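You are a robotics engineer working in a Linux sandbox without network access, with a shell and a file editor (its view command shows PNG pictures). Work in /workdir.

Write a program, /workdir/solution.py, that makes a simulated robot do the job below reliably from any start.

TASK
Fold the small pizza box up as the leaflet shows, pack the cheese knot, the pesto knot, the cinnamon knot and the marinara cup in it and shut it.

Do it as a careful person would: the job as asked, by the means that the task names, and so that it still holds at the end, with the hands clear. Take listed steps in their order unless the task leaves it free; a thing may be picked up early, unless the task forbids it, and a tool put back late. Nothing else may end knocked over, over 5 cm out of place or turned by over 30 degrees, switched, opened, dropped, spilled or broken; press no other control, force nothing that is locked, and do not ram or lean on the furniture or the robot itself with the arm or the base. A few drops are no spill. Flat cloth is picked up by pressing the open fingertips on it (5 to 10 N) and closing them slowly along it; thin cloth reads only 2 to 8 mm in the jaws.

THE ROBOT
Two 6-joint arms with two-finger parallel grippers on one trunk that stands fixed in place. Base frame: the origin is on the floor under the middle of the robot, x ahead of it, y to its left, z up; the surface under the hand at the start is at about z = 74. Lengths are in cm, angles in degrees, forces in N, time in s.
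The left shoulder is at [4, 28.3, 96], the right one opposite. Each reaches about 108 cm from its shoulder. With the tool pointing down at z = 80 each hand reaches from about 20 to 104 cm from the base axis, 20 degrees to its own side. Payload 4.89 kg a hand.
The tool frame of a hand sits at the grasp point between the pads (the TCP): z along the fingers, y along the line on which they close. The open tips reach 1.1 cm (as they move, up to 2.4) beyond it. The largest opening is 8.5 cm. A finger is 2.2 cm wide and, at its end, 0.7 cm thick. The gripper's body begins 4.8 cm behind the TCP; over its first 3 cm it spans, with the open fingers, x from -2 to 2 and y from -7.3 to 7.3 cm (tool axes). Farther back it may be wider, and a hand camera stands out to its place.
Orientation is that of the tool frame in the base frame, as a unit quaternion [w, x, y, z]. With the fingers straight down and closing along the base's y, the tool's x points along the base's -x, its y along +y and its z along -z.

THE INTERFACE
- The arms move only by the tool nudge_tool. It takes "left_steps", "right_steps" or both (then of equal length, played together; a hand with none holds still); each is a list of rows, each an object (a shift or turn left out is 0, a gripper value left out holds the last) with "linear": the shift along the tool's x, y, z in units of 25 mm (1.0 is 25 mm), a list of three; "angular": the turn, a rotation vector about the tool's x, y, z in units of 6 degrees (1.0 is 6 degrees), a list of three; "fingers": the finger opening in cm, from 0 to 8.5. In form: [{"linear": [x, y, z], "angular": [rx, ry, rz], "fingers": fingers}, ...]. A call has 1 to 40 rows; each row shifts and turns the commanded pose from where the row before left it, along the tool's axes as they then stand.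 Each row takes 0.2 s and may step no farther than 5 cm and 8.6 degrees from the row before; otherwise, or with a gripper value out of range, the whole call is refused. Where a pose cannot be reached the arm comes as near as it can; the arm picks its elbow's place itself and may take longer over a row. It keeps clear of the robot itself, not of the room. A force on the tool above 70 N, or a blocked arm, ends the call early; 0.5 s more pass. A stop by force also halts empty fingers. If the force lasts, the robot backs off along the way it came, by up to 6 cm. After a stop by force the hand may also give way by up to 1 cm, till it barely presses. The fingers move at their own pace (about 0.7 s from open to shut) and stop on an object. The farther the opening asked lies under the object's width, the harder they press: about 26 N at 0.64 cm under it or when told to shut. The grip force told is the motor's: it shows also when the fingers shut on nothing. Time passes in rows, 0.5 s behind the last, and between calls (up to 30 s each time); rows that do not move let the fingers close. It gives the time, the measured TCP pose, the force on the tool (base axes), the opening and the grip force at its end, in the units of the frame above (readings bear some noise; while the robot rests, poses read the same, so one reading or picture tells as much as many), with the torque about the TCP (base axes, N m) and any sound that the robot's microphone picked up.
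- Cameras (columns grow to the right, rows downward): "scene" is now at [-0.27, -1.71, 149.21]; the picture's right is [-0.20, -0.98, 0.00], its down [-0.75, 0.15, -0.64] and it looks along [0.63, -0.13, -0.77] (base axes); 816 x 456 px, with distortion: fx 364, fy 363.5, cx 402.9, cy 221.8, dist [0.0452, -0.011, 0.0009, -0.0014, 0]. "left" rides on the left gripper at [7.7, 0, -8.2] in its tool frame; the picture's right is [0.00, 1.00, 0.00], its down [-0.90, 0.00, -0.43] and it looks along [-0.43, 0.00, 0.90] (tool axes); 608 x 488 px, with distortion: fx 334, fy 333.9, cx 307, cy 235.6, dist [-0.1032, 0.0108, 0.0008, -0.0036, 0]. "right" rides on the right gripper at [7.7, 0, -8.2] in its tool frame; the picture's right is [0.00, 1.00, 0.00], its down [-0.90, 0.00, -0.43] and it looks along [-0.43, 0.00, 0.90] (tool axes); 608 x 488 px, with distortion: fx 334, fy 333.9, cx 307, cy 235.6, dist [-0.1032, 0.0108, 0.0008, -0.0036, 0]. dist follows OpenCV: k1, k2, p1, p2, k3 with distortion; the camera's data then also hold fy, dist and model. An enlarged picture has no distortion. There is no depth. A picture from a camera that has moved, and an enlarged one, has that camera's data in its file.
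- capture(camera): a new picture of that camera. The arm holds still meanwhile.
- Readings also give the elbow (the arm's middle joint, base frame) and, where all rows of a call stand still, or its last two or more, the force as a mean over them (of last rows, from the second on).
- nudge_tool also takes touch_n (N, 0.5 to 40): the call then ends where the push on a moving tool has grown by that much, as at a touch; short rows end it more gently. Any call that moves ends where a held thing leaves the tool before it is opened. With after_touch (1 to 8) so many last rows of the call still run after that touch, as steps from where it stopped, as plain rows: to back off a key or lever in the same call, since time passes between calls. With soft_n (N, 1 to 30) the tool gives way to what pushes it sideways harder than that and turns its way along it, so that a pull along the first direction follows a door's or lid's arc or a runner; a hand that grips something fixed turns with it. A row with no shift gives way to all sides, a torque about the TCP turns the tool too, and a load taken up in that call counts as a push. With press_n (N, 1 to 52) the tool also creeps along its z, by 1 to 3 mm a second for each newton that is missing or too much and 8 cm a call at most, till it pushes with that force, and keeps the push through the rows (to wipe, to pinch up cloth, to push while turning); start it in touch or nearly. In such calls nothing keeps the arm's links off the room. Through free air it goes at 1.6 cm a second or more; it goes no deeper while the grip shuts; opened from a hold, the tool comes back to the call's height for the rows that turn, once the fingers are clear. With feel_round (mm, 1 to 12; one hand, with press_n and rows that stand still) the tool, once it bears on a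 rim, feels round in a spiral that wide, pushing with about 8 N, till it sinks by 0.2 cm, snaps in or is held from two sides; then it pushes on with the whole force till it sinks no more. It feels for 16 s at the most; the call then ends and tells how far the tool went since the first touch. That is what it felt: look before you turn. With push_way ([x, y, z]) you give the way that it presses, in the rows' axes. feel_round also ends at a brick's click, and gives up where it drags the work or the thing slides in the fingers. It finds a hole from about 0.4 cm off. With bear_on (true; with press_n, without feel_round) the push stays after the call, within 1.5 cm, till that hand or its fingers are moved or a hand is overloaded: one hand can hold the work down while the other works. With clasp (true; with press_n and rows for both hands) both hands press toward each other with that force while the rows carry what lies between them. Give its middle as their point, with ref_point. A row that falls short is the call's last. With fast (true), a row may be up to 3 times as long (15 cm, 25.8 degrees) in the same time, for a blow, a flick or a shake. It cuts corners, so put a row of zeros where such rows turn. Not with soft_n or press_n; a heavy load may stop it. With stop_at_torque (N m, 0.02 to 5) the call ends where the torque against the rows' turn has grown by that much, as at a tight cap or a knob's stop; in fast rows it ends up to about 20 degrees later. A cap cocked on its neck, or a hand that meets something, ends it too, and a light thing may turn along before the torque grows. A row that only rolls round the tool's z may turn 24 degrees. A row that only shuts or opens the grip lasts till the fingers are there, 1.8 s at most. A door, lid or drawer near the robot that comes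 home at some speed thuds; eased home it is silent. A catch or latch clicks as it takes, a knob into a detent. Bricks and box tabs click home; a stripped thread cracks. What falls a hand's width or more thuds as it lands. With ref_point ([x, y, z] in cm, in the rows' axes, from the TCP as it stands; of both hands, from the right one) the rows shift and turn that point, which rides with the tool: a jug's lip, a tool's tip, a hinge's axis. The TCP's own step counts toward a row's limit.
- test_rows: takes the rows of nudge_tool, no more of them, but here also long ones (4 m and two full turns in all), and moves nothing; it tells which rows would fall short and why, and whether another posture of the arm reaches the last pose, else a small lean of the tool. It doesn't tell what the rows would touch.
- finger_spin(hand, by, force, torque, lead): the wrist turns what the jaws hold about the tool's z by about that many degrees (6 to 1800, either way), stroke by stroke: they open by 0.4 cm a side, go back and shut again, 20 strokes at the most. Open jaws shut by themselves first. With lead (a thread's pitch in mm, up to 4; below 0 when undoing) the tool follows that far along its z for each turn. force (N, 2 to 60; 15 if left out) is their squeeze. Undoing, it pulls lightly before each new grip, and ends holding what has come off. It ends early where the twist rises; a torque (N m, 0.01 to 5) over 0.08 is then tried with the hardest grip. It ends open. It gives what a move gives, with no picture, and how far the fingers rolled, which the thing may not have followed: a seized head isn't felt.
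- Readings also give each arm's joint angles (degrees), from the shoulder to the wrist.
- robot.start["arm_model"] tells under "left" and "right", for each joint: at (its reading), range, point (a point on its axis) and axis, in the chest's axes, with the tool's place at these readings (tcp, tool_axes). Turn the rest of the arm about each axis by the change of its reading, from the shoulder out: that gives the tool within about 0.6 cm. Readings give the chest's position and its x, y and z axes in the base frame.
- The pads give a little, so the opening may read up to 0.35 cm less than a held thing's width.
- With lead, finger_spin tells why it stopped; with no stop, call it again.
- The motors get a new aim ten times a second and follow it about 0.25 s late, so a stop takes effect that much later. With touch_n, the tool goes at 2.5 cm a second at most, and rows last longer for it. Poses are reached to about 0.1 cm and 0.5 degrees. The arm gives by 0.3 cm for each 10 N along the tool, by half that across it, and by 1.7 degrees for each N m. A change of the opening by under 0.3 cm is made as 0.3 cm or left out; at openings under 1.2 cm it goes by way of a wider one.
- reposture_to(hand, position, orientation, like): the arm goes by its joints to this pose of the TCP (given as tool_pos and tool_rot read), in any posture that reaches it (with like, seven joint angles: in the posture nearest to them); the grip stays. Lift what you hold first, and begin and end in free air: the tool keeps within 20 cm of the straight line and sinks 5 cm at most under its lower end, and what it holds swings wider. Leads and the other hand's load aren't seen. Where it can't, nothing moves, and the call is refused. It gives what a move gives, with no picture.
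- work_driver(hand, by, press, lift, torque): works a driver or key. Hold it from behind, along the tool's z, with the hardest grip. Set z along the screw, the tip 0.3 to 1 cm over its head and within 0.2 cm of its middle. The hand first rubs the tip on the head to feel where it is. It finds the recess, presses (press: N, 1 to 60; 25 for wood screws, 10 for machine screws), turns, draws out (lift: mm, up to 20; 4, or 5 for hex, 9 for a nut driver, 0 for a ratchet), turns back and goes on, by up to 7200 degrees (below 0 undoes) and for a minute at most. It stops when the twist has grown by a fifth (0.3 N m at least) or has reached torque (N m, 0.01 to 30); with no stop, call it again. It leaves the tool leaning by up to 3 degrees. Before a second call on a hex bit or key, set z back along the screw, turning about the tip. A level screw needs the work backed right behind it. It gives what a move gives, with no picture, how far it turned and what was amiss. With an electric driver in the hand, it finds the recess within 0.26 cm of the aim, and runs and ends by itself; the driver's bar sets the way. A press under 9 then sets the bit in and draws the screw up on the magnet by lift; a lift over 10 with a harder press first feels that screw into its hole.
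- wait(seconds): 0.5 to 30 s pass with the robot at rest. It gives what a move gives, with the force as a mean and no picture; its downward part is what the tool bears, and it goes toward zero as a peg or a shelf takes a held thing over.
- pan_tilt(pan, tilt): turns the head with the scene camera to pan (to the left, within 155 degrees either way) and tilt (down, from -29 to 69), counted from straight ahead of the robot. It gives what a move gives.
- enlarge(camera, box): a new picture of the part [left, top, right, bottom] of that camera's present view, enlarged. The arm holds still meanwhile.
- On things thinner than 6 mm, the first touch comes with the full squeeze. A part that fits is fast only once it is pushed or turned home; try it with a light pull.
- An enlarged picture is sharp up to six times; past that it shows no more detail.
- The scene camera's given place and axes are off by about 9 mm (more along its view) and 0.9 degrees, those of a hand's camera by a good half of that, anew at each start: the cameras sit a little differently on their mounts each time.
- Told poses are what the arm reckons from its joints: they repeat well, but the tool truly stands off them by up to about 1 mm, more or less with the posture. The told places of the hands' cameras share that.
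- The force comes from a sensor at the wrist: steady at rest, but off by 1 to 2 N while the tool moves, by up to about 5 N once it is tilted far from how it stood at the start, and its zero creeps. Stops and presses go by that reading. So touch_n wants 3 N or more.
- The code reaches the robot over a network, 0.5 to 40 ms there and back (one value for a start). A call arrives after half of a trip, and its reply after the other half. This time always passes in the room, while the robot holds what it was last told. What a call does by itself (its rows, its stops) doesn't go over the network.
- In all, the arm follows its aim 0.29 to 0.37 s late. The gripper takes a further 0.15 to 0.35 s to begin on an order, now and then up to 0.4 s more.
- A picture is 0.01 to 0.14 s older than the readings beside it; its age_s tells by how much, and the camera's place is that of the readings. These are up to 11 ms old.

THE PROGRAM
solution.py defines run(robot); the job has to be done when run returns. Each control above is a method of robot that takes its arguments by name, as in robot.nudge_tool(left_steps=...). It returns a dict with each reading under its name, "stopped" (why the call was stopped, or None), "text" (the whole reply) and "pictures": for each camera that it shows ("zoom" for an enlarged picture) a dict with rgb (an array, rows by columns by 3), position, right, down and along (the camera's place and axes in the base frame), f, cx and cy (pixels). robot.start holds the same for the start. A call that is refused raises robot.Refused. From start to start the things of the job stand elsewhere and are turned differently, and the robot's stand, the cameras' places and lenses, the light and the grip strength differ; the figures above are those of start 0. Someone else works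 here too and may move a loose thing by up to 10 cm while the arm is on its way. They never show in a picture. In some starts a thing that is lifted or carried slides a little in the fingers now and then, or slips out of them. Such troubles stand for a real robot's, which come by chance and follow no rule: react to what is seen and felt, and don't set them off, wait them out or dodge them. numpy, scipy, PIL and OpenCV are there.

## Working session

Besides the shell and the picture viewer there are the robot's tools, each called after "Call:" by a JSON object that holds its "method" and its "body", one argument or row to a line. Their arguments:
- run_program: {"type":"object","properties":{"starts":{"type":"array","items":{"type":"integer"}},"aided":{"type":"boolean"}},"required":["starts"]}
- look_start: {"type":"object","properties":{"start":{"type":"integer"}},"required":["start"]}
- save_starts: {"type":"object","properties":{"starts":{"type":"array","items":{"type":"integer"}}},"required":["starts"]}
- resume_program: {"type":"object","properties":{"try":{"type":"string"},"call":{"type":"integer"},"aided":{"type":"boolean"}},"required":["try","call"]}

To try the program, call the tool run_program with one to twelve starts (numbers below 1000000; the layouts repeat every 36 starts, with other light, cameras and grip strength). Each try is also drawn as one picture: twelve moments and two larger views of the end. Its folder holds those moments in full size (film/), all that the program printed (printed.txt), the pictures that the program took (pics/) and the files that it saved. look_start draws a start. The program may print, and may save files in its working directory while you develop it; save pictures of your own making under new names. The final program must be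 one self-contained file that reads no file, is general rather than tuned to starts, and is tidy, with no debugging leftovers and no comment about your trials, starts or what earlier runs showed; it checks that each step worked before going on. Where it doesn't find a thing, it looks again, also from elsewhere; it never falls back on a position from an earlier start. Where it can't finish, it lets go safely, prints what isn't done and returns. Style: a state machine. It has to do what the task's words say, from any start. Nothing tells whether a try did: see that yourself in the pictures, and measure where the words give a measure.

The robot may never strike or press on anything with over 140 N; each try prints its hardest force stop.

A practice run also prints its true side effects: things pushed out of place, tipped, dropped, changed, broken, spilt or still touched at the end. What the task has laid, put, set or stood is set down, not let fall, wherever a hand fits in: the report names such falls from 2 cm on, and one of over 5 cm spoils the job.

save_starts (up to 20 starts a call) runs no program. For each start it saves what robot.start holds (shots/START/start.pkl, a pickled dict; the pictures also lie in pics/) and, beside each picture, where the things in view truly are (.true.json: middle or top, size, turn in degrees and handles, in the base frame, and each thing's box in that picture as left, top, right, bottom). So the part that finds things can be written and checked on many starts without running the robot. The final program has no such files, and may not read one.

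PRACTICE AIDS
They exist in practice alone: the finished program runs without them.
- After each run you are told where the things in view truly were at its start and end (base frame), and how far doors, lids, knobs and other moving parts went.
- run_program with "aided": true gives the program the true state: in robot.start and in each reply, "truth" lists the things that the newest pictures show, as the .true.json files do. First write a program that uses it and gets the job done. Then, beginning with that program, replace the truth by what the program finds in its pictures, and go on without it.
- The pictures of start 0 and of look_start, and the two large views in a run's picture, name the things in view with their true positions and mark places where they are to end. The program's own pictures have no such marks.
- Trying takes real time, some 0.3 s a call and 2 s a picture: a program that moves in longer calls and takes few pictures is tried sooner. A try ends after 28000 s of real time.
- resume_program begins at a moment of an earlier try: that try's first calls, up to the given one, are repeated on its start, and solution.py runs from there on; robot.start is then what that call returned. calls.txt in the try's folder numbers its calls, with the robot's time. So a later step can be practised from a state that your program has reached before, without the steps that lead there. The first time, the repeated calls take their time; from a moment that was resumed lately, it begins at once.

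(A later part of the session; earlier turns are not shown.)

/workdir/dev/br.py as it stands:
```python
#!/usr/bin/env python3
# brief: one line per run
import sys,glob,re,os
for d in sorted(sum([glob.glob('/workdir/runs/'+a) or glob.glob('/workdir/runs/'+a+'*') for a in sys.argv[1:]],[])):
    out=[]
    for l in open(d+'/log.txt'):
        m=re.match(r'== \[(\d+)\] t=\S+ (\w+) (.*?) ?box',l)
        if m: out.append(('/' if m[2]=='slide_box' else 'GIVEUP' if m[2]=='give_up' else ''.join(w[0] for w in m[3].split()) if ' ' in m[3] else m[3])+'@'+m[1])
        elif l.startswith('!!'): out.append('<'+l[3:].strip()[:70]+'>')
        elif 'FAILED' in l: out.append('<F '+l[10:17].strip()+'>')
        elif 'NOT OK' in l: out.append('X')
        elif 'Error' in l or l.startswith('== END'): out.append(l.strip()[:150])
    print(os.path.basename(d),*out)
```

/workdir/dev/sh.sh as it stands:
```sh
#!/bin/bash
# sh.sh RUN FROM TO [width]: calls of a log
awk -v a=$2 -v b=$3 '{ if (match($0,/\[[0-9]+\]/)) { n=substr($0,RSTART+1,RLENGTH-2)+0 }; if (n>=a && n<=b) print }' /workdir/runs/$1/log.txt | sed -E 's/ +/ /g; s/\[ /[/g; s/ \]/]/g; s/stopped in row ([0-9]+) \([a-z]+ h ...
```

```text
truly, at the start (base frame, cm): small pizza box middle [48.9, -48.4, 74.1], turned 162.0 degrees; cheese knot middle [38.2, -22.4, 75.7], turned 12.0 degrees; small pizza box inside top [48.8, -48.5, 74.3], turned 162.0 degrees; pesto knot middle [46.4, -20.6, 75.7], turned 62.0 degrees; cinnamon knot middle [36.4, -14.1, 75.7], turned 112.0 degrees; marinara cup middle [44.6, -12.4, 75.7], turned 12.0 degrees; small pizza box back wall middle [45.1, -60.0, 74.1], turned to -0.0 degrees (shut 90.0, open 0.0); small pizza box right back ear middle [34.0, -56.3, 74.1], turned to 0.0 degrees (shut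 90.0, open 0.0); small pizza box right side middle [37.8, -44.7, 74.1], turned to 0.0 degrees (shut 90.0, open 0.0); order tray middle [41.4, -17.4, 74.6], turned 12.0 degrees; small pizza box left back ear middle [56.2, -63.6, 74.1], turned to 0.0 degrees (shut 90.0, open 0.0); small pizza box lid middle [41.5, -71.1, 74.1], turned to 0.0 degrees (shut 90.0, open 0.0); small pizza box left side middle [60.0, -52.0, 74.1], turned to 0.0 degrees (shut 90.0, open 0.0); small pizza box right lid wing middle [31.2, -68.1, 74.1], turned to 0.0 degrees (shut 90.0, open 0.0); small pizza box front wall middle [52.7, -36.7, 74.1], turned to -0.0 degrees (shut 90.0, open 0.0); small pizza box right front ear middle [41.6, -33.1, 74.1], turned to -0.0 degrees (shut 90.0, open 0.0)
truly, at the end (base frame, cm): small pizza box middle [44.3, -47.1, 74.1], turned -158.0 degrees; cheese knot middle [42.4, -51.7, 75.6], turned 22.0 degrees; small pizza box inside top [44.4, -47.3, 74.3], turned -158.0 degrees; pesto knot middle [48.9, -49.1, 75.6], turned 72.0 degrees; cinnamon knot middle [40.1, -45.3, 75.6], turned 124.0 degrees; marinara cup middle [46.2, -43.0, 75.6], turned 20.0 degrees; small pizza box wall top middle [40.7, -38.5, 79.2], turned to 92.9 degrees (shut 90.0, open 0.0); small pizza box front wall middle [40.6, -38.2, 76.7], turned to 89.5 degrees (shut 90.0, open 0.0); small pizza box inner wall middle [40.9, -38.8, 76.7], turned to 86.3 degrees (shut 90.0, open 0.0); small pizza box lid flap middle [41.1, -39.2, 76.9], turned to 87.0 degrees (shut 90.0, open 0.0); small pizza box lid middle [44.6, -47.8, 79.1], turned to 92.8 degrees (shut 90.0, open 0.0); order tray middle [41.4, -17.4, 74.6], turned 12.0 degrees; small pizza box left lid wing middle [52.5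, -44.2, 77.1], turned to 91.1 degrees (shut 90.0, open 0.0); small pizza box left side middle [52.8, -43.6, 76.7], turned to 90.0 degrees (shut 90.0, open 0.0); small pizza box left back ear middle [53.6, -53.2, 76.7], turned to 92.5 degrees (shut 90.0, open 0.0); small pizza box back wall middle [48.0, -56.1, 76.7], turned to 87.9 degrees (shut 90.0, open 0.0)
truly, parts that move: small pizza box back wall turns from 90 (shut) to 0 (open) degrees: -0 at the start, -2 to 90.5 on the way, 87.9 at the end; small pizza box right back ear turns from 90 (shut) to 0 (open) degrees: 0 at the start, -75.6 to 161.9 on the way, 91.2 at the end; small pizza box right side turns from 90 (shut) to 0 (open) degrees: 0 at the start, 0 to 160.1 on the way, 90.8 at the end; small pizza box left back ear turns from 90 (shut) to 0 (open) degrees: 0 at the start, -68.9 to 164.8 on the way, 92.5 at the end; small pizza box lid turns from 90 (shut) to 0 (open) degrees: 0 at the start, 0 to 93 on the way, 92.8 at the end; small pizza box left side turns from 90 (shut) to 0 (open) degrees: 0 at the start, 0 to 158 on the way, 90 at the end; small pizza box right lid wing turns from 90 (shut) to 0 (open) degrees: 0 at the start, 0 to 159.6 on the way, 92.7 at the end; small pizza box front wall turns from 90 (shut) to 0 (open) degrees: -0 at the start, -0.7 to 90 on the way, 89.5 at the end

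start 89: the program ran to its end; ended at 1137 s after 492 calls; force stops 0; side effects: cinnamon knot broken; picture: runs/051_start89/film.png
truly, at the start (base frame, cm): small pizza box middle [44.5, -56.4, 74.1], turned 164.0 degrees; cheese knot middle [34.1, -27.2, 75.7], turned 17.0 degrees; small pizza box inside top [44.4, -56.6, 74.3], turned 164.0 degrees; pesto knot middle [42.1, -24.8, 75.7], turned 67.0 degrees; cinnamon knot middle [31.6, -19.2, 75.7], turned 117.0 degrees; marinara cup middle [39.6, -16.7, 75.7], turned 17.0 degrees; small pizza box right side middle [33.2, -53.1, 74.1], turned to 0.0 degrees (shut 90.0, open 0.0); small pizza box right front ear middle [36.7, -41.3, 74.1], turned to -0.0 degrees (shut 90.0, open 0.0); small pizza box front wall middle [47.9, -44.7, 74.1], turned to -0.0 degrees (shut 90.0, open 0.0); small pizza box wall top middle [48.7, -41.9, 74.1], turned to -0.0 degrees (shut 90.0, open 0.0); small pizza box inner wall middle [49.5, -39.2, 74.1], turned to 0.0 degrees (shut 90.0, open 0.0); small pizza box right back ear middle [29.8, -64.8, 74.1], turned to 0.0 degrees (shut 90.0, open 0.0); small pizza box back wall middle [41.0, -68.1, 74.1], turned to -0.0 degrees (shut 90.0, open 0.0); small pizza box left side middle [55.7, -59.7, 74.1], turned to 0.0 degrees (shut 90.0, open 0.0); small pizza box left front ear middle [59.1, -48.0, 74.1], turned to -0.0 degrees (shut 90.0, open 0.0); small pizza box left back ear middle [52.2, -71.4, 74.1], turned to 0.0 degrees (shut 90.0, open 0.0)
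truly, at the end (base frame, cm): small pizza box middle [42.9, -54.0, 74.1], turned -165.0 degrees; cheese knot middle [40.6, -58.5, 75.6], turned 18.0 degrees; small pizza box inside top [42.9, -54.1, 74.3], turned -165.0 degrees; pesto knot middle [47.3, -56.7, 75.6], turned 63.0 degrees; cinnamon knot middle [38.8, -51.7, 75.6], turned 115.0 degrees; marinara cup middle [45.5, -50.0, 75.6], turned 11.0 degrees; small pizza box wall top middle [40.4, -44.9, 79.2], turned to 92.6 degrees (shut 90.0, open 0.0); small pizza box front wall middle [40.3, -44.6, 76.7], turned to 89.5 degrees (shut 90.0, open 0.0); small pizza box lid flap middle [40.6, -45.7, 77.1], turned to 87.3 degrees (shut 90.0, open 0.0); small pizza box inner wall middle [40.5, -45.3, 76.7], turned to 86.6 degrees (shut 90.0, open 0.0); small pizza box lid middle [43.0, -54.6, 79.2], turned to 92.5 degrees (shut 90.0, open 0.0); order tray middle [36.8, -22.0, 74.6], turned 17.0 degrees; small pizza box left lid wing middle [51.3, -52.0, 77.2], turned to 91.0 degrees (shut 90.0, open 0.0); small pizza box left side middle [51.7, -51.5, 76.7], turned to 89.9 degrees (shut 90.0, open 0.0); small pizza box left back ear middle [51.4, -61.2, 76.7], turned to 91.4 degrees (shut 90.0, open 0.0); small pizza box back wall middle [45.4, -63.4, 76.7], turned to 87.7 degrees (shut 90.0, open 0.0)
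truly, parts that move: small pizza box right side turns from 90 (shut) to 0 (open) degrees: 0 at the start, 0 to 159.3 on the way, 90.7 at the end; small pizza box right front ear turns from 90 (shut) to 0 (open) degrees: -0 at the start, -73.2 to 161.3 on the way, 89.6 at the end; small pizza box front wall turns from 90 (shut) to 0 (open) degrees: -0 at the start, -0.5 to 90.5 on the way, 89.5 at the end; small pizza box wall top turns from 90 (shut) to 0 (open) degrees: -0 at the start, -0.1 to 98 on the way, 92.6 at the end; small pizza box inner wall turns from 90 (shut) to 0 (open) degrees: 0 at the start, 0 to 109.5 on the way, 86.6 at the end; small pizza box right back ear turns from 90 (shut) to 0 (open) degrees: 0 at the start, -73.2 to 163.8 on the way, 91.7 at the end; small pizza box back wall turns from 90 (shut) to 0 (open) degrees: -0 at the start, -0.3 to 90.5 on the way, 87.7 at the end; small pizza box left side turns from 90 (shut) to 0 (open) degrees: 0 at the start, 0 to 157.7 on the way, 89.9 at the end

start 95: the program ran to its end; ended at 1081 s after 487 calls; force stops 0; side effects: none; picture: runs/051_start95/film.png
truly, at the start (base frame, cm): small pizza box middle [68.5, -23.8, 74.1], turned 165.0 degrees; cheese knot middle [80.7, 19.2, 75.7], turned -139.0 degrees; small pizza box inside top [68.4, -24.0, 74.3], turned 165.0 degrees; pesto knot middle [74.4, 13.7, 75.7], turned -89.0 degrees; cinnamon knot middle [86.2, 12.9, 75.7], turned -39.0 degrees; marinara cup middle [79.9, 7.4, 75.7], turned -139.0 degrees; small pizza box back wall middle [65.3, -35.6, 74.1], turned to -0.0 degrees (shut 90.0, open 0.0); small pizza box right back ear middle [54.0, -32.5, 74.1], turned to 0.0 degrees (shut 90.0, open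 0.0); small pizza box left back ear middle [76.6, -38.6, 74.1], turned to 0.0 degrees (shut 90.0, open 0.0); small pizza box right side middle [57.2, -20.8, 74.1], turned to 0.0 degrees (shut 90.0, open 0.0); small pizza box left side middle [79.8, -26.9, 74.1], turned to 0.0 degrees (shut 90.0, open 0.0); small pizza box lid middle [62.2, -46.9, 74.1], turned to 0.0 degrees (shut 90.0, open 0.0); small pizza box right lid wing middle [51.8, -44.5, 74.1], turned to 0.0 degrees (shut 90.0, open 0.0); small pizza box left lid wing middle [72.5, -50.0, 74.1], turned to 0.0 degrees (shut 90.0, open 0.0); small pizza box front wall middle [71.7, -12.0, 74.1], turned to -0.0 degrees (shut 90.0, open 0.0); small pizza box wall top middle [72.4, -9.2, 74.1], turned to -0.0 degrees (shut 90.0, open 0.0)
truly, at the end (base frame, cm): small pizza box middle [73.7, -15.9, 74.1], turned 157.0 degrees; cheese knot middle [69.0, -17.7, 75.6], turned -138.0 degrees; small pizza box inside top [73.6, -16.0, 74.3], turned 157.0 degrees; pesto knot middle [75.5, -20.5, 75.6], turned -85.0 degrees; cinnamon knot middle [71.9, -11.3, 75.6], turned -35.0 degrees; marinara cup middle [78.2, -14.2, 75.6], turned -139.0 degrees; small pizza box wall top middle [77.4, -7.3, 79.3], turned to 89.9 degrees (shut 90.0, open 0.0); small pizza box front wall middle [77.5, -7.0, 76.7], turned to 89.4 degrees (shut 90.0, open 0.0); small pizza box inner wall middle [77.2, -7.6, 76.7], turned to 89.2 degrees (shut 90.0, open 0.0); small pizza box lid flap middle [77.1, -7.9, 76.5], turned to 87.7 degrees (shut 90.0, open 0.0); small pizza box lid middle [73.5, -16.3, 78.9], turned to 92.5 degrees (shut 90.0, open 0.0); order tray middle [80.3, 13.3, 74.6], turned -139.0 degrees; small pizza box right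 lid wing middle [65.7, -12.7, 76.9], turned to 92.2 degrees (shut 90.0, open 0.0); small pizza box right side middle [65.3, -12.3, 76.7], turned to 89.9 degrees (shut 90.0, open 0.0); small pizza box right back ear middle [64.3, -21.9, 76.7], turned to 91.0 degrees (shut 90.0, open 0.0); small pizza box back wall middle [69.9, -24.8, 76.7], turned to 89.6 degrees (shut 90.0, open 0.0)
truly, parts that move: small pizza box back wall turns from 90 (shut) to 0 (open) degrees: -0 at the start, -0.1 to 90.5 on the way, 89.6 at the end; small pizza box right back ear turns from 90 (shut) to 0 (open) degrees: 0 at the start, -61.5 to 161.5 on the way, 91 at the end; small pizza box left back ear turns from 90 (shut) to 0 (open) degrees: 0 at the start, -59.5 to 166.7 on the way, 93.8 at the end; small pizza box right side turns from 90 (shut) to 0 (open) degrees: 0 at the start, 0 to 155.8 on the way, 89.9 at the end; small pizza box left side turns from 90 (shut) to 0 (open) degrees: 0 at the start, 0 to 155.2 on the way, 89.6 at the end; small pizza box lid turns from 90 (shut) to 0 (open) degrees: 0 at the start, -1.4 to 92.5 on the way, 92.5 at the end; small pizza box right lid wing turns from 90 (shut) to 0 (open) degrees: 0 at the start, 0 to 159.3 on the way, 92.2 at the end; small pizza box left lid wing turns from 90 (shut) to 0 (open) degrees: 0 at the start, 0 to 156.3 on the way, 90.5 at the end

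start 101: the program ran to its end; ended at 1092 s after 456 calls; force stops 0; side effects: cheese knot was let fall 4 cm into its place; picture: runs/051_start101/film.png
truly, at the start (base frame, cm): small pizza box middle [86.1, -20.6, 74.1], turned 43.0 degrees; cheese knot middle [37.8, 20.0, 75.7], turned -51.0 degrees; small pizza box inside top [86.0, -20.5, 74.3], turned 43.0 degrees; pesto knot middle [43.1, 13.5, 75.7], turned -1.0 degrees; cinnamon knot middle [44.4, 25.3, 75.7], turned 49.0 degrees; marinara cup middle [49.6, 18.8, 75.7], turned -51.0 degrees; small pizza box left lid wing middle [61.7, -10.2, 74.1], turned to 0.0 degrees (shut 90.0, open 0.0); small pizza box left back ear middle [69.3, -19.7, 74.1], turned to 0.0 degrees (shut 90.0, open 0.0); small pizza box lid middle [69.8, -3.1, 74.1], turned to 0.0 degrees (shut 90.0, open 0.0); small pizza box lid flap middle [62.1, 5.1, 74.1], turned to 0.0 degrees (shut 90.0, open 0.0); small pizza box back wall middle [77.8, -11.7, 74.1], turned to -0.0 degrees (shut 90.0, open 0.0); small pizza box left side middle [77.5, -28.6, 74.1], turned to 0.0 degrees (shut 90.0, open 0.0); order tray middle [43.7, 19.4, 74.6], turned -51.0 degrees; small pizza box right lid wing middle [77.4, 4.4, 74.1], turned to 0.0 degrees (shut 90.0, open 0.0); small pizza box right back ear middle [86.4, -3.8, 74.1], turned to 0.0 degrees (shut 90.0, open 0.0)
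truly, at the end (base frame, cm): small pizza box inside top [63.0, 4.5, 74.3], turned -150.0 degrees; small pizza box lid middle [63.1, 4.2, 78.9], turned to 92.2 degrees (shut 90.0, open 0.0); small pizza box wall top middle [58.2, 12.7, 79.3], turned to 89.9 degrees (shut 90.0, open 0.0); small pizza box right lid wing middle [55.5, 0.1, 76.9], turned to 91.0 degrees (shut 90.0, open 0.0); small pizza box right side middle [55.0, 0.1, 76.7], turned to 90.2 degrees (shut 90.0, open 0.0); small pizza box inner wall middle [58.4, 12.4, 76.7], turned to 89.3 degrees (shut 90.0, open 0.0); small pizza box back wall middle [67.7, -3.7, 76.7], turned to 89.8 degrees (shut 90.0, open 0.0); small pizza box lid flap middle [58.6, 12.1, 76.5], turned to 88.0 degrees (shut 90.0, open 0.0); small pizza box front wall middle [58.0, 13.0, 76.7], turned to 89.4 degrees (shut 90.0, open 0.0); small pizza box left lid wing middle [70.6, 8.8, 76.9], turned to 89.1 degrees (shut 90.0, open 0.0); small pizza box left side middle [70.8, 9.2, 76.7], turned to 89.5 degrees (shut 90.0, open 0.0); order tray middle [43.7, 19.4, 74.6], turned -51.0 degrees; box leaflet middle [94.9, 14.5, 87.3], turned -36.0 degrees
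truly, parts that move: small pizza box left lid wing turns from 90 (shut) to 0 (open) degrees: 0 at the start, 0 to 153.6 on the way, 89.1 at the end; small pizza box left back ear turns from 90 (shut) to 0 (open) degrees: 0 at the start, -55.4 to 162.8 on the way, 91 at the end; small pizza box lid turns from 90 (shut) to 0 (open) degrees: 0 at the start, -0.1 to 92.2 on the way, 92.2 at the end; small pizza box lid flap turns from 90 (shut) to 0 (open) degrees: 0 at the start, 0 to 120.3 on the way, 88 at the end; small pizza box back wall turns from 90 (shut) to 0 (open) degrees: -0 at the start, -0.1 to 90.6 on the way, 89.8 at the end; small pizza box left side turns from 90 (shut) to 0 (open) degrees: 0 at the start, 0 to 153.9 on the way, 89.5 at the end; small pizza box right lid wing turns from 90 (shut) to 0 (open) degrees: 0 at the start, 0 to 156.8 on the way, 91 at the end; small pizza box right back ear turns from 90 (shut) to 0 (open) degrees: 0 at the start, -60.6 to 164.7 on the way, 92.9 at the end

start 102: the program ran to its end; ended at 1268 s after 540 calls; force stops 2, the hardest at 70 N; side effects: none; picture: runs/051_start102/film.png
truly, at the start (base frame, cm): small pizza box middle [44.9, -64.5, 74.1], turned -171.0 degrees; cheese knot middle [41.7, -21.6, 75.7], turned 33.0 degrees; small pizza box inside top [44.9, -64.7, 74.3], turned -171.0 degrees; pesto knot middle [48.7, -17.1, 75.7], turned 83.0 degrees; cinnamon knot middle [37.1, -14.5, 75.7], turned 133.0 degrees; marinara cup middle [44.2, -10.0, 75.7], turned 33.0 degrees; order tray middle [42.9, -15.8, 74.6], turned 33.0 degrees; small pizza box front wall middle [42.9, -52.4, 74.1], turned to -0.0 degrees (shut 90.0, open 0.0); small pizza box right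 side middle [33.3, -66.4, 74.1], turned to 0.0 degrees (shut 90.0, open 0.0); small pizza box left side middle [56.4, -62.7, 74.1], turned to 0.0 degrees (shut 90.0, open 0.0); small pizza box wall top middle [42.5, -49.6, 74.1], turned to -0.0 degrees (shut 90.0, open 0.0); small pizza box back wall middle [46.8, -76.6, 74.1], turned to -0.0 degrees (shut 90.0, open 0.0); small pizza box right front ear middle [31.4, -54.2, 74.1], turned to -0.0 degrees (shut 90.0, open 0.0); small pizza box left front ear middle [54.5, -50.6, 74.1], turned to -0.0 degrees (shut 90.0, open 0.0); small pizza box inner wall middle [42.1, -46.8, 74.1], turned to -0.0 degrees (shut 90.0, open 0.0); small pizza box right back ear middle [35.2, -78.4, 74.1], turned to 0.0 degrees (shut 90.0, open 0.0)
truly, at the end (base frame, cm): small pizza box middle [54.4, -39.9, 74.1], turned 148.0 degrees; cheese knot middle [49.5, -41.2, 75.6], turned 36.0 degrees; small pizza box inside top [54.3, -40.0, 74.3], turned 148.0 degrees; pesto knot middle [55.4, -44.8, 75.6], turned 86.0 degrees; cinnamon knot middle [53.2, -35.3, 75.6], turned 137.0 degrees; marinara cup middle [59.2, -38.9, 75.6], turned 27.0 degrees; small pizza box wall top middle [59.3, -31.9, 79.2], turned to 91.5 degrees (shut 90.0, open 0.0); small pizza box lid flap middle [58.9, -32.7, 78.5], turned to 90.1 degrees (shut 90.0, open 0.0); small pizza box lid middle [54.0, -40.6, 79.9], turned to 88.4 degrees (shut 90.0, open 0.0); small pizza box front wall middle [59.5, -31.6, 76.7], turned to 89.5 degrees (shut 90.0, open 0.0); small pizza box inner wall middle [59.1, -32.3, 76.7], turned to 87.7 degrees (shut 90.0, open 0.0); small pizza box right lid wing middle [46.9, -35.6, 78.0], turned to 92.6 degrees (shut 90.0, open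 0.0); small pizza box right side middle [46.7, -35.1, 76.7], turned to 91.3 degrees (shut 90.0, open 0.0); small pizza box right back ear middle [44.3, -44.5, 76.6], turned to 91.0 degrees (shut 90.0, open 0.0); small pizza box left lid wing middle [61.6, -44.6, 78.0], turned to 92.3 degrees (shut 90.0, open 0.0); small pizza box back wall middle [49.3, -48.2, 76.7], turned to 87.3 degrees (shut 90.0, open 0.0)
truly, parts that move: small pizza box front wall turns from 90 (shut) to 0 (open) degrees: -0 at the start, -0 to 90 on the way, 89.5 at the end; small pizza box right side turns from 90 (shut) to 0 (open) degrees: 0 at the start, 0 to 159.7 on the way, 91.3 at the end; small pizza box left side turns from 90 (shut) to 0 (open) degrees: 0 at the start, 0 to 157.7 on the way, 90.2 at the end; small pizza box wall top turns from 90 (shut) to 0 (open) degrees: -0 at the start, -0.1 to 97.4 on the way, 91.5 at the end; small pizza box back wall turns from 90 (shut) to 0 (open) degrees: -0 at the start, -1.3 to 90.6 on the way, 87.3 at the end; small pizza box right front ear turns from 90 (shut) to 0 (open) degrees: -0 at the start, -74.6 to 157.6 on the way, 89.6 at the end; small pizza box left front ear turns from 90 (shut) to 0 (open) degrees: -0 at the start, -68 to 166.1 on the way, 89.6 at the end; small pizza box inner wall turns from 90 (shut) to 0 (open) degrees: -0 at the start, -0 to 106.8 on the way, 87.7 at the end

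start 103: the program ran to its end; ended at 1160 s after 496 calls; force stops 1, the hardest at 70 N; side effects: none; picture: runs/051_start103/film.png
truly, at the start (base frame, cm): small pizza box middle [39.2, -57.2, 74.1], turned 158.0 degrees; cheese knot middle [57.3, -19.5, 75.7], turned 101.0 degrees; small pizza box inside top [39.1, -57.4, 74.3], turned 158.0 degrees; pesto knot middle [55.8, -11.2, 75.7], turned 151.0 degrees; cinnamon knot middle [49.1, -21.1, 75.7], turned -159.0 degrees; marinara cup middle [47.5, -12.8, 75.7], turned 101.0 degrees; small pizza box front wall middle [43.9, -45.9, 74.1], turned to -0.0 degrees (shut 90.0, open 0.0); small pizza box left side middle [50.0, -61.7, 74.1], turned to -0.0 degrees (shut 90.0, open 0.0); order tray middle [52.4, -16.1, 74.6], turned 101.0 degrees; small pizza box wall top middle [45.0, -43.2, 74.1], turned to -0.0 degrees (shut 90.0, open 0.0); small pizza box left front ear middle [54.7, -50.3, 74.1], turned to -0.0 degrees (shut 90.0, open 0.0); small pizza box inner wall middle [46.0, -40.6, 74.1], turned to 0.0 degrees (shut 90.0, open 0.0); small pizza box right side middle [28.4, -52.8, 74.1], turned to 0.0 degrees (shut 90.0, open 0.0); small pizza box back wall middle [34.6, -68.5, 74.1], turned to -0.0 degrees (shut 90.0, open 0.0); small pizza box right front ear middle [33.0, -41.5, 74.1], turned to -0.0 degrees (shut 90.0, open 0.0); small pizza box left back ear middle [45.4, -72.9, 74.1], turned to 0.0 degrees (shut 90.0, open 0.0)
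truly, at the end (base frame, cm): small pizza box middle [42.4, -51.8, 74.1], turned 152.0 degrees; cheese knot middle [37.8, -53.6, 75.6], turned 84.0 degrees; small pizza box inside top [42.3, -51.9, 74.3], turned 152.0 degrees; pesto knot middle [43.8, -56.8, 75.6], turned 161.0 degrees; cinnamon knot middle [40.7, -47.4, 75.6], turned -152.0 degrees; marinara cup middle [46.9, -50.6, 75.6], turned 107.0 degrees; small pizza box wall top middle [46.8, -43.5, 79.2], turned to 92.7 degrees (shut 90.0, open 0.0); small pizza box front wall middle [46.9, -43.2, 76.7], turned to 89.5 degrees (shut 90.0, open 0.0); small pizza box lid flap middle [46.4, -44.2, 77.2], turned to 87.5 degrees (shut 90.0, open 0.0); small pizza box inner wall middle [46.6, -43.9, 76.7], turned to 86.5 degrees (shut 90.0, open 0.0); small pizza box lid middle [42.1, -52.4, 79.3], turned to 92.2 degrees (shut 90.0, open 0.0); small pizza box left lid wing middle [49.9, -56.1, 77.3], turned to 91.7 degrees (shut 90.0, open 0.0); small pizza box left side middle [50.5, -56.0, 76.7], turned to 90.4 degrees (shut 90.0, open 0.0); small pizza box left back ear middle [43.7, -62.9, 76.7], turned to 91.6 degrees (shut 90.0, open 0.0); small pizza box back wall middle [37.9, -60.4, 76.7], turned to 87.7 degrees (shut 90.0, open 0.0); order tray middle [52.4, -16.1, 74.6], turned 101.0 degrees
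truly, parts that move: small pizza box front wall turns from 90 (shut) to 0 (open) degrees: -0 at the start, -0.1 to 90.5 on the way, 89.5 at the end; small pizza box left side turns from 90 (shut) to 0 (open) degrees: -0 at the start, -0 to 158.4 on the way, 90.4 at the end; small pizza box wall top turns from 90 (shut) to 0 (open) degrees: -0 at the start, -0.1 to 97 on the way, 92.7 at the end; small pizza box left front ear turns from 90 (shut) to 0 (open) degrees: -0 at the start, -70.2 to 165.1 on the way, 89.6 at the end; small pizza box inner wall turns from 90 (shut) to 0 (open) degrees: 0 at the start, 0 to 109 on the way, 86.5 at the end; small pizza box right side turns from 90 (shut) to 0 (open) degrees: 0 at the start, 0 to 158.7 on the way, 90 at the end; small pizza box back wall turns from 90 (shut) to 0 (open) degrees: -0 at the start, -2.2 to 90.5 on the way, 87.7 at the end; small pizza box right front ear turns from 90 (shut) to 0 (open) degrees: -0 at the start, -71.2 to 161.7 on the way, 89.6 at the end
```

```bash
cd /workdir; python3 dev/br.py 051 | cut -c1-520
```

```text
051_start101 ls@24 /@48 rs@59 rbe@83 rfe@100 lfe@118 lbe@136 fw@154 iw@178 lw@218 flap@242 /@268 rw@280 lift@305 raise@322 ck@337 pk@365 ck@391 mc@414 shut@433 == END t=1091.7 calls 456 cpu 17 [  62.9    4.6 -150. ] FW=89 WT=90 IW=89 BW=90 LID=92 FLAP=88 RS=90 RW=91 RFE=90 RBE=93
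051_start102 /@21 ls@32 /@57 rs@67 rbe@91 rfe@109 /@126 lfe@135 lbe@152 fw@170 /@192 iw@203 rw@240 flap@264 X flap@288 <fold panel: an arm fell short of its pose> /@291 flap@300 lw@318 <fold panel: stopped in row 6 (right hand): the force on the tool passe> lw@333 <fold panel: stopped in row 6 (right hand): the force on the tool passe> /@348 lw@359 lift@383 /@401 raise@411 ck@427 pk@453 ck@473 mc@496 shut@518 == END t=1268.5 calls 540 cpu 24 [ 54.4 -39.9 148. ] FW=90 WT=92 IW=88 LID=88 FLAP=90 RS=91 RW=93 RBE=91 LW
051_start103 ls@27 /@56 rs@66 rfe@90 rbe@107 /@125 lfe@134 lbe@151 /@169 fw@179 iw@203 flap@241 rw@265 /@288 lw@297 <fold panel: stopped in row 1 (right hand): the force on the tool passe> lw@316 /@341 lift@351 raise@368 ck@383 pk@410 ck@430 mc@455 shut@474 == END t=1160.2 calls 496 cpu 22 [ 42.4 -51.8 152. ] FW=90 WT=93 IW=86 LID=92 FLAP=88 RFE=90 LS=90 LW=92 LFE=90 LBE=92
051_start74 /@19 rs@30 ls@56 /@79 rfe@89 rbe@106 lbe@123 lfe@140 /@157 fw@168 iw@192 flap@229 rw@253 /@278 lw@287 /@311 lift@321 raise@338 ck@354 pk@375 ck@401 mc@423 shut@441 == END t=1116.9 calls 463 cpu 21 [ 42.2 -48.6 148. ] FW=89 WT=91 IW=88 LID=94 FLAP=86 LS=90 LW=90 LFE=90 LBE=93
051_start75 /@21 ls@32 /@56 rs@65 rfe@91 rbe@108 /@126 lfe@136 lbe@153 fw@170 iw@193 rw@230 /@254 flap@263 lw@288 <fold panel: stopped in row 5 (right hand): the force on the tool passe> lw@303 <fold panel: stopped in row 6 (right hand): the force on the tool passe> /@318 lw@327 /@353 lift@363 raise@380 ck@395 pk@424 ck@451 mc@473 shut@498 == END t=1230.0 calls 520 cpu 23 [  45.2  -49.6 -158. ] FW=90 WT=93 IW=86 LID=94 FLAP=86 RFE=90 LS=91 LW=90 LFE=90 LBE=92
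051_start76 rs@23 /@49 ls@58 rfe@81 lfe@98 lbe@115 rbe@133 fw@151 /@173 iw@184 flap@222 rw@247 /@270 lw@281 lift@305 raise@322 ck@338 pk@363 ck@388 mc@411 shut@434 == END t=1099.1 calls 456 cpu 18 [ 72.4 -10.9 170. ] FW=89 WT=91 IW=88 LID=92 FLAP=87 RS=90 RW=91 RFE=90 LFE=90
051_start77 rs@23 /@49 ls@58 rfe@86 lfe@104 rbe@122 lbe@140 fw@158 iw@182 flap@220 lw@243 /@271 rw@281 lift@305 raise@322 /@338 ck@348 pk@373 X pk@394 ck@416 mc@443 shut@462 == END t=1100.7 calls 484 cpu 22 [  70.1   -8.3 -173. ] FW=89 WT=90 IW=89 LID=94 FLAP=86 RS=90 RW=91 RFE=90 RBE=93 LFE=90
051_start79 rs@24 ls@49 rbe@74 rfe@92 lbe@109 /@127 lfe@137 fw@154 iw@181 rw@218 /@247 lw@256 flap@282 lift@309 /@327 raise@337 ck@352 pk@374 ck@396 mc@416 shut@437 == END t=1119.0 calls 460 cpu 20 [ 43.6 -47.6  31. ] FW=90 WT=93 IW=86 BW=88 LID=92 FLAP=87 RS=90 RW=93 RFE=90 RBE=93
051_start81 ls@23 /@48 rs@57 /@81 lfe@91 rbe@108 lbe@125 rfe@142 /@162 fw@173 <crease front: stopped in row 4 (right hand): the force on the tool pas> fw@196 /@218 iw@229 rw@266 flap@294 /@318 lw@327 /@355 lift@366 raise@383 ck@398 pk@424 ck@447 mc@472 shut@493 == END t=1187.7 calls 515 cpu 22 [ 44.1 -50.4 164. ] FW=90 WT=93 IW=86 LID=94 FLAP=86 LS=91 LW=93 LFE=90 LBE=93
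051_start82 ls@27 /@50 rs@59 rfe@83 rbe@100 /@118 lfe@127 lbe@144 fw@162 /@184 iw@195 lw@232 flap@256 rw@280 /@304 lift@314 raise@331 ck@347 pk@367 ck@386 mc@416 shut@434 == END t=1094.9 calls 456 cpu 21 [  44.3  -47.1 -158. ] FW=90 WT=93 IW=86 LID=93 FLAP=87 RFE=90 LS=90 LW=91 LFE=90
051_start89 ls@21 /@45 rs@55 rfe@84 rbe@101 /@119 lfe@128 lbe@145 /@162 fw@171 /@195 iw@206 rw@244 lw@271 /@295 flap@304 /@329 lift@339 raise@356 ck@371 pk@399 ck@421 mc@451 shut@470 == END t=1136.9 calls 492 cpu 27 [  42.9  -54.  -165. ] FW=90 WT=93 IW=87 LID=92 FLAP=87 RFE=90 LS=90 LW=91 LFE=90
051_start95 ls@22 /@46 rs@56 rfe@79 lfe@97 rbe@115 lbe@132 fw@149 iw@173 rw@212 flap@239 /@263 lw@274 lift@298 raise@315 ck@331 pk@358 ck@384 X ck@406 mc@427 X mc@446 shut@465 == END t=1081.2 calls 487 cpu 18 [ 73.7 -15.9 157. ] FW=89 WT=90 IW=89 LID=92 FLAP=88 RS=90 RW=92 RFE=90 LFE=90
```

```bash
cd /workdir; H='RS|LS|RBE|LBE|RW|LW|BW|LID|FLAP|RFE|LFE|FW|WT|IW'; dev/sh.sh 051_start89 421 451 150 $H | sed 's/|.*//'; echo; dev/sh.sh 051_start101 337 365 150 $H | sed 's/|.*//'
```

```text
 [421] r n8 tip [-4.18 -0.03 25.62] F [0.5 -1.39 -0.9] op 8.52 gf 0.0 
 ~ [422] inspect err [-0.23 0.03 -0.81] 
 ~ judge pesto knot ok
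== [421] pack cinnamon knot box [43.13 -54.17 195.19]
 [423] r n11 tip [1.75 -36.8 10.51] F [0.1 -1.1 -0.2] op 7.03 gf 0.1 
 [425] r n4 tip [1.87 -36.76 0.7] F [-0.2 -1.28 -0.2] op 7.03 gf 0.1 
 [426] r n5 tip [1.86 -36.76 0.7] F [0.1 -1.1 -0.3] op 4.84 gf 0.1 
 [427] r n5 tip [1.86 -36.76 0.7] F [-0.0 -1.24 -0.5] op 4.84 gf 0.0 
 [428] r n5 tip [1.86 -36.76 0.7] F [-0.2 -1.06 -0.4] op 4.72 gf 0.1 
 [429] r n5 tip [1.86 -36.76 0.7] F [-0.1 -1.09 -0.3] op 4.63 gf 0.0 
 [430] r n5 tip [1.87 -36.76 0.7] F [-0.1 -1.09 -0.5] op 4.56 gf 1.2 
 [431] r n2 tip [1.87 -36.76 0.7] F [-0.1 -1.21 -0.1] op 4.56 gf 0.7 
 [432] r n2 tip [1.87 -36.76 0.7] F [-0.1 -1.1 -0.5] op 4.56 gf 0.8 
 [433] r n5 tip [1.87 -36.76 0.7] F [-0.2 -1.28 -0.1] op 4.51 gf 1.7 
 [434] r n2 tip [1.87 -36.76 0.7] F [-0.2 -0.97 -0.3] op 4.51 gf 2.2 
 [435] r n2 tip [1.87 -36.76 0.7] F [-0.0 -1.24 -0.1] op 4.51 gf 1.6 
 [436] r n5 tip [1.87 -36.75 0.74] F [-0.0 -1.24 0.1] op 4.68 gf 1.6 stopped in row 5 (right hand): the held thing left the tool; the commanded pose i
 [437] r n1 tip [1.87 -36.76 0.65] F [0.3 -1.44 -0.1] op 4.39 gf 0.1 
 [438] r n5 tip [1.87 -36.76 0.65] F [0.3 -1.34 -0.3] op 4.32 gf 0.2 
 [439] r n5 tip [1.87 -36.76 0.65] F [0.3 -1.44 -0.4] op 4.28 gf 1.0 
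 [440] r n5 tip [1.87 -36.76 0.66] F [0.2 -1.41 0.1] op 4.24 gf 2.2 
 [441] r n2 tip [1.87 -36.76 0.66] F [0.2 -1.41 0.] op 4.24 gf 2.2 
 [442] r n2 tip [1.87 -36.76 0.66] F [0.2 -1.32 -0.1] op 4.24 gf 1.6 
 [443] r n4 tip [1.86 -36.78 4.33] F [-0.1 -0.99 -1.1] op 4.24 gf 2.1 
 [444] r n10 tip [2.59 -21.02 4.29] F [0.1 -1.29 -0.8] op 4.24 gf 1.7 
 [445] r n12 tip [3.36 -5.23 6.83] F [0.3 -1.44 -0.6] op 4.24 gf 1.8 
 [446] r n4 tip [3.49 -3.21 4.32] F [0.1 -1.07 -0.4] op 4.24 gf 2.0 
 [447] r n3 tip [3.46 -3.18 2.2] F [0.1 -1.07 -0.3] op 4.24 gf 1.8 
 [448] r n5 tip [3.44 -3.19 0.64] F [0.0 -1.36 -0.3] op 4.24 gf 1.9 
 [449] r n4 tip [3.44 -3.19 0.65] F [-0.0 -1.43 0.] op 5.59 gf 0.1 
 [450] r n6 tip [3.48 -3.22 12.15] F [0.4 -1.56 -0.4] op 5.59 gf 0.0 
 [451] r n8 tip [-4.27 0. 25.65] F [0.6 -1.32 -0.9] op 8.52 gf 0.0 
== [451] pack marinara cup box [43.09 -54.17 195.28]

 [337] l n11 tip [-4.11 12. 25.6] F [-0.0 -0.31 1.2] op 8.53 gf 0.0 
 ~ [338] inspect err [-0.03 -0.05 -0.01] BW 26/29 LID 5/1
 ~ judge raise ok
== [337] pack cheese knot box [63. 4.36 209.99]
 [339] l n14 tip [-14.27 -35.13 37.71] F [-0.5 -0.51 0.2] op 8.53 gf 0.0 
 [340] r n19 tip [13.98 -26.09 10.81] F [0.1 0.04 -0.5] op 6.99 gf 0.0 
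 [342] r n5 tip [14.08 -26.05 0.7] F [0.8 0.44 -0.2] op 6.99 gf 0.0 
 [343] r n5 tip [14.07 -26.05 0.7] F [0.7 0.4 -0.2] op 4.93 gf 0.1 
 [344] r n5 tip [14.07 -26.04 0.7] F [0.7 0.27 -0.1] op 4.81 gf 0.0 
 [345] r n5 tip [14.07 -26.04 0.7] F [0.7 0.49 -0.1] op 4.73 gf 0.4 
 [346] r n5 tip [14.07 -26.05 0.71] F [0.7 0.4 0.2] op 4.67 gf 0.3 
 [347] r n5 tip [14.07 -26.04 0.73] F [0.6 0.46 0.4] op 4.61 gf 0.6 
 [348] r n2 tip [14.07 -26.04 0.73] F [0.8 0.53 0.5] op 4.61 gf 0.2 
 [349] r n2 tip [14.07 -26.04 0.73] F [0.6 0.32 0.4] op 4.61 gf 1.2 
 [350] r n5 tip [14.07 -26.04 0.75] F [0.7 0.36 0.6] op 4.52 gf 0.6 
 [351] r n2 tip [14.07 -26.04 0.75] F [0.8 0.31 0.7] op 4.52 gf 0.4 
 [352] r n2 tip [14.07 -26.04 0.75] F [0.7 0.27 0.7] op 4.52 gf 0.6 
 [353] r n5 tip [14.08 -26.03 0.74] F [0.7 0.36 0.9] op 4.44 gf 1.2 
 [354] r n2 tip [14.08 -26.03 0.73] F [0.6 0.2 0.7] op 4.44 gf 0.8 
 [355] r n2 tip [14.08 -26.03 0.73] F [0.8 0.22 0.8] op 4.44 gf 1.0 
 [356] r n4 tip [14.1 -26. 4.26] F [0.1 0.1 -1.3] op 4.44 gf 0.4 
 [358] r n12 tip [8.79 -11.2 6.7] F [0.5 0.15 -0.4] op 4.44 gf 0.8 
 [359] r n11 tip [3.43 3.62 4.2] F [0.4 -0.16 -0.1] op 4.41 gf 0.1 stopped in row 11 (right hand): the held thing left the tool; the commanded pose is
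 [360] r n1 tip [3.45 3.59 4.28] F [0.2 -0.15 -0.5] op 4.41 gf 0.1 
 [362] r n4 tip [3.45 3.59 4.29] F [0.1 -0.1 -0.4] op 5.68 gf 0.0 
 [363] r n5 tip [3.45 3.6 12.29] F [0.5 0.37 -0.4] op 5.68 gf 0.0 
 [364] r n9 tip [20.76 16.14 37.59] F [0.6 0.2 -0.1] op 5.68 gf 0.0 
 [365] l n10 tip [-4.25 -0.03 25.59] F [-0.4 -0.42 1.1] op 8.53 gf 0.0 
== [365] pack pesto knot box [63. 4.38 209.98]
```

```bash
cd /workdir; H='RS|LS|RBE|LBE|RW|LW|BW|LID|FLAP|RFE|LFE|FW|WT|IW'; dev/sh.sh 051_start77 373 397 150 $H | sed 's/|.*//'; echo; dev/sh.sh 051_start95 384 409 150 $H | sed 's/|.*//';  dev/sh.sh 051_start95 427 448 150 $H | sed 's/|.*//'; cat dev/grips.py
```

```text
 [373] r n8 tip [-4.21 0.01 25.67] F [-0.8 1.41 -1.] op 8.51 gf 0.0 
 ~ [374] inspect err [0.21 -0.22 0.1] 
 ~ judge cheese knot ok
== [373] pack pesto knot box [69.87 -8.2 187.1]
 [375] l n17 tip [-21. -13.75 10.52] F [-0.5 -0.24 -0.8] op 7.04 gf 0.1 
 [376] r n8 tip [18.03 9.69 37.63] F [-0.7 0.5 -0.3] op 8.51 gf 0.2 
 [378] l n4 tip [-20.89 -13.53 0.72] F [-0.3 -0.06 -0.1] op 7.04 gf 0.2 
 [379] l n5 tip [-20.89 -13.53 0.73] F [-0.1 -0.38 0.1] op 4.88 gf 0.1 
 [380] l n5 tip [-20.89 -13.53 0.73] F [-0.1 -0.48 0.] op 4.81 gf 0.1 
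 [381] l n5 tip [-20.89 -13.53 0.73] F [-0.1 -0.48 0.2] op 4.68 gf 0.1 
 [382] l n5 tip [-20.89 -13.53 0.73] F [-0.2 -0.37 -0.2] op 4.64 gf 0.9 
 [383] l n2 tip [-20.89 -13.53 0.73] F [-0.2 -0.37 0.] op 4.64 gf 0.9 
 [384] l n2 tip [-20.89 -13.53 0.73] F [0.0 -0.51 0.] op 4.64 gf 0.8 
 [385] l n4 tip [-20.87 -13.53 4.28] F [-0.3 0.0 -1.1] op 4.64 gf 1.2 
 [386] l n12 tip [-10.12 -2.92 6.94] F [-0.8 -0.6 -0.6] op 4.61 gf 0.0 
 [388] l n4 tip [-10.13 -2.93 6.93] F [-0.7 -0.51 -0.2] op 5.92 gf 0.1 
 [389] l n4 tip [-10.13 -2.9 12.39] F [-0.8 -0.4 -0.7] op 5.92 gf 0.1 
 [390] r n6 tip [27.53 12.72 53.72] F [-0.2 0.33 -1.] op 8.51 gf 0.0 
 [391] l n7 tip [4.18 -0.09 25.67] F [-0.8 0.11 -0.3] op 8.51 gf 0.1 
 ~ [392] inspect err [0.12 -0.06 0.27] 
 [393] l n9 tip [13.02 -30.31 37.7] F [-0.2 0.43 -1.] op 8.51 gf 0.0 
 [394] r n15 tip [-13.72 -3.11 19.72] F [-0.3 0.35 -0.2] op 8.51 gf 0.1 
 ~ judge pesto knot NOT OK
== [394] pack pesto knot box [69.97 -8.36 187.27]
 [396] r n11 tip [18.23 9.43 37.51] F [-0.2 0.8 -0.9] op 8.51 gf 0.1 
 [397] l n12 tip [-19.25 -12.17 10.64] F [0.1 0.28 -0.6] op 7.0 gf 0.1 

 [384] r n8 tip [4.18 -0.01 25.65] F [0.2 -0.24 -0.4] op 8.51 gf 0.2 
 ~ [385] inspect err [0.06 -0.14 -0.04] 
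 ~ judge pesto knot ok
== [384] pack cinnamon knot box [73.4 -16.15 156.96]
 [386] l n28 tip [-0.51 -31.91 10.71] F [-0.0 0.09 0.5] op 7.04 gf 0.1 
 [387] r n9 tip [36.67 0.42 37.72] F [-0.0 0.09 -0.2] op 8.51 gf 0.1 
 [389] l n5 tip [-0.35 -31.74 0.74] F [-0.2 0.01 0.5] op 7.04 gf 0.0 
 [390] l n5 tip [-0.34 -31.74 0.75] F [-0.0 0.18 0.7] op 4.84 gf 0.0 
 [391] l n5 tip [-0.34 -31.74 0.75] F [-0.2 -0.12 0.7] op 4.75 gf 0.9 
 [392] l n5 tip [-0.34 -31.74 0.76] F [-0.2 0.01 1.] op 4.73 gf 1.9 
 [393] l n2 tip [-0.34 -31.74 0.76] F [0.2 0.12 0.7] op 4.73 gf 1.4 
 [394] l n2 tip [-0.34 -31.74 0.76] F [0. 0. 0.8] op 4.73 gf 1.6 
 [395] l n5 tip [-0.34 -31.74 0.77] F [-0.3 0.07 1.] op 4.73 gf 1.8 
 [396] l n2 tip [-0.34 -31.74 0.77] F [0.0 0.04 1.1] op 4.73 gf 1.8 
 [397] l n2 tip [-0.34 -31.74 0.77] F [-0.2 -0.21 1.] op 4.73 gf 2.3 
 [398] l n5 tip [-0.34 -31.73 0.79] F [0.1 0.26 3.] op 4.64 gf 4.7 
 [399] l n2 tip [-0.34 -31.73 0.79] F [0.0 0.13 3.2] op 4.64 gf 4.9 
 [400] l n2 tip [-0.34 -31.73 0.79] F [-0.0 0.18 3.3] op 4.64 gf 4.7 
 [401] l n4 tip [-0.36 -31.78 4.33] F [0.0 0.35 0.4] op 4.51 gf 0.2 stopped in row 4 (left hand): the held thing left the tool; the commanded pose is 
 [402] l n1 tip [-0.35 -31.77 4.33] F [0.0 0.35 0.3] op 4.51 gf 0.0 
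 [404] l n4 tip [-0.35 -31.77 4.33] F [0.2 0.43 0.4] op 5.83 gf 0.0 
 [405] l n5 tip [-0.32 -31.77 12.28] F [-0.4 0.25 0.5] op 5.83 gf 0.1 
 [406] r n9 tip [4.23 -0.03 25.58] F [0.6 -0.17 0.1] op 8.51 gf 0.1 
 ~ [407] inspect err [0.12 -0.16 0.04] 
 ~ judge cinnamon knot NOT OK
== [406] pack cinnamon knot box [73.35 -16.1 157.04]
 [408] r n9 tip [36.67 0.41 37.66] F [0.0 0.35 0.1] op 8.51 gf 0.1 
 [409] l n2 tip [0.35 -32.27 10.62] F [-0.1 0.05 0.5] op 7.04 gf 0.1 
 [427] r n9 tip [4.18 0. 25.57] F [0.3 -0.61 -0.4] op 8.51 gf 0.0 
 ~ [428] inspect err [0.09 -0.14 -0.02] 
 ~ judge cinnamon knot ok
== [427] pack marinara cup box [73.37 -16.13 156.98]
 [429] r n19 tip [3.3 -24.31 10.68] F [0.5 0.23 -0.3] op 7.04 gf 0.2 
 [431] r n5 tip [3.28 -24.03 0.69] F [-0.1 -0.49 0.4] op 7.04 gf 0.0 
 [432] r n5 tip [3.28 -24.03 0.7] F [0.0 -0.54 0.3] op 5.19 gf 0.2 
 [433] r n5 tip [3.28 -24.03 0.7] F [-0.0 -0.67 0.4] op 5.19 gf 0.1 
 [434] r n5 tip [3.28 -24.03 0.7] F [0.2 -0.78 0.5] op 5.17 gf 0.5 
 [435] r n5 tip [3.31 -24.03 0.64] F [0.2 -0.55 -0.1] op 6.01 gf 0.0 stopped in row 5 (right hand): the held thing left the tool; the commanded pose i
 [436] r n1 tip [3.31 -24.03 0.68] F [-0. -0.7 0.] op 5.17 gf 2.5 
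 [437] r n2 tip [3.31 -24.02 0.68] F [0.1 -0.5 0.1] op 5.17 gf 2.9 stopped in row 2 (right hand): the held thing left the tool; the commanded pose is 
 [438] r n1 tip [3.32 -24.01 0.7] F [0.0 -0.63 0.1] op 5.68 gf 0.0 
 [439] r n2 tip [3.31 -24. 0.71] F [0.0 -0.41 -0.5] op 5.17 gf 0.5 stopped in row 1 (right hand): the held thing left the tool; the commanded pose is 
 [440] r n1 tip [3.32 -24.01 0.72] F [0.0 -0.63 -0.2] op 5.17 gf 26.9 
 [441] r n4 tip [3.3 -24.08 4.02] F [0.4 -0.25 -0.2] op 5.04 gf 0.1 stopped in row 2 (right hand): the held thing left the tool; the commanded pose is
 [442] r n2 tip [3.3 -24.08 4.27] F [0.6 -0.4 -0.5] op 5.04 gf 0.2 
 [444] r n4 tip [3.3 -24.07 4.27] F [0.6 -0.36 -0.3] op 6.31 gf 0.0 
 [445] r n5 tip [3.28 -24.08 12.27] F [0.2 -0.4 0.1] op 6.31 gf 0.0 
 [446] r n8 tip [-4.23 0.12 25.56] F [0.0 0.58 -0.1] op 8.51 gf 0.1 
 ~ [447] inspect err [0.06 0.03 -0.1] 
 ~ judge marinara cup NOT OK
== [446] pack marinara cup box [73.33 -16.31 156.9]
 [448] r n8 tip [3.28 -24.34 10.52] F [0.1 -0.14 0.2] op 7.04 gf 0.1 
import sys,glob,re,os
for d in sorted(sum([glob.glob('/workdir/runs/'+a) or glob.glob('/workdir/runs/'+a+'*') for a in sys.argv[1:]],[])):
    cur=None
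    for l in open(d+'/log.txt'):
        if l.startswith('=='):
            if cur: print(os.path.basename(d)[4:],*cur)
            m=re.search(r'pack (\w+)',l); cur=[m[1][:4]] if m else None
        elif cur is not None:
            m=re.search(r'tip \[(.*?)\].* op (\S+) gf (\S+)',l)
            if m and float(m[3])>0.35: cur.append(f"{m[2]}:{m[3]}"+('L' if 'left the tool' in l else '')+('^' if float(m[1].split()[2])>1.5 else ''))
```

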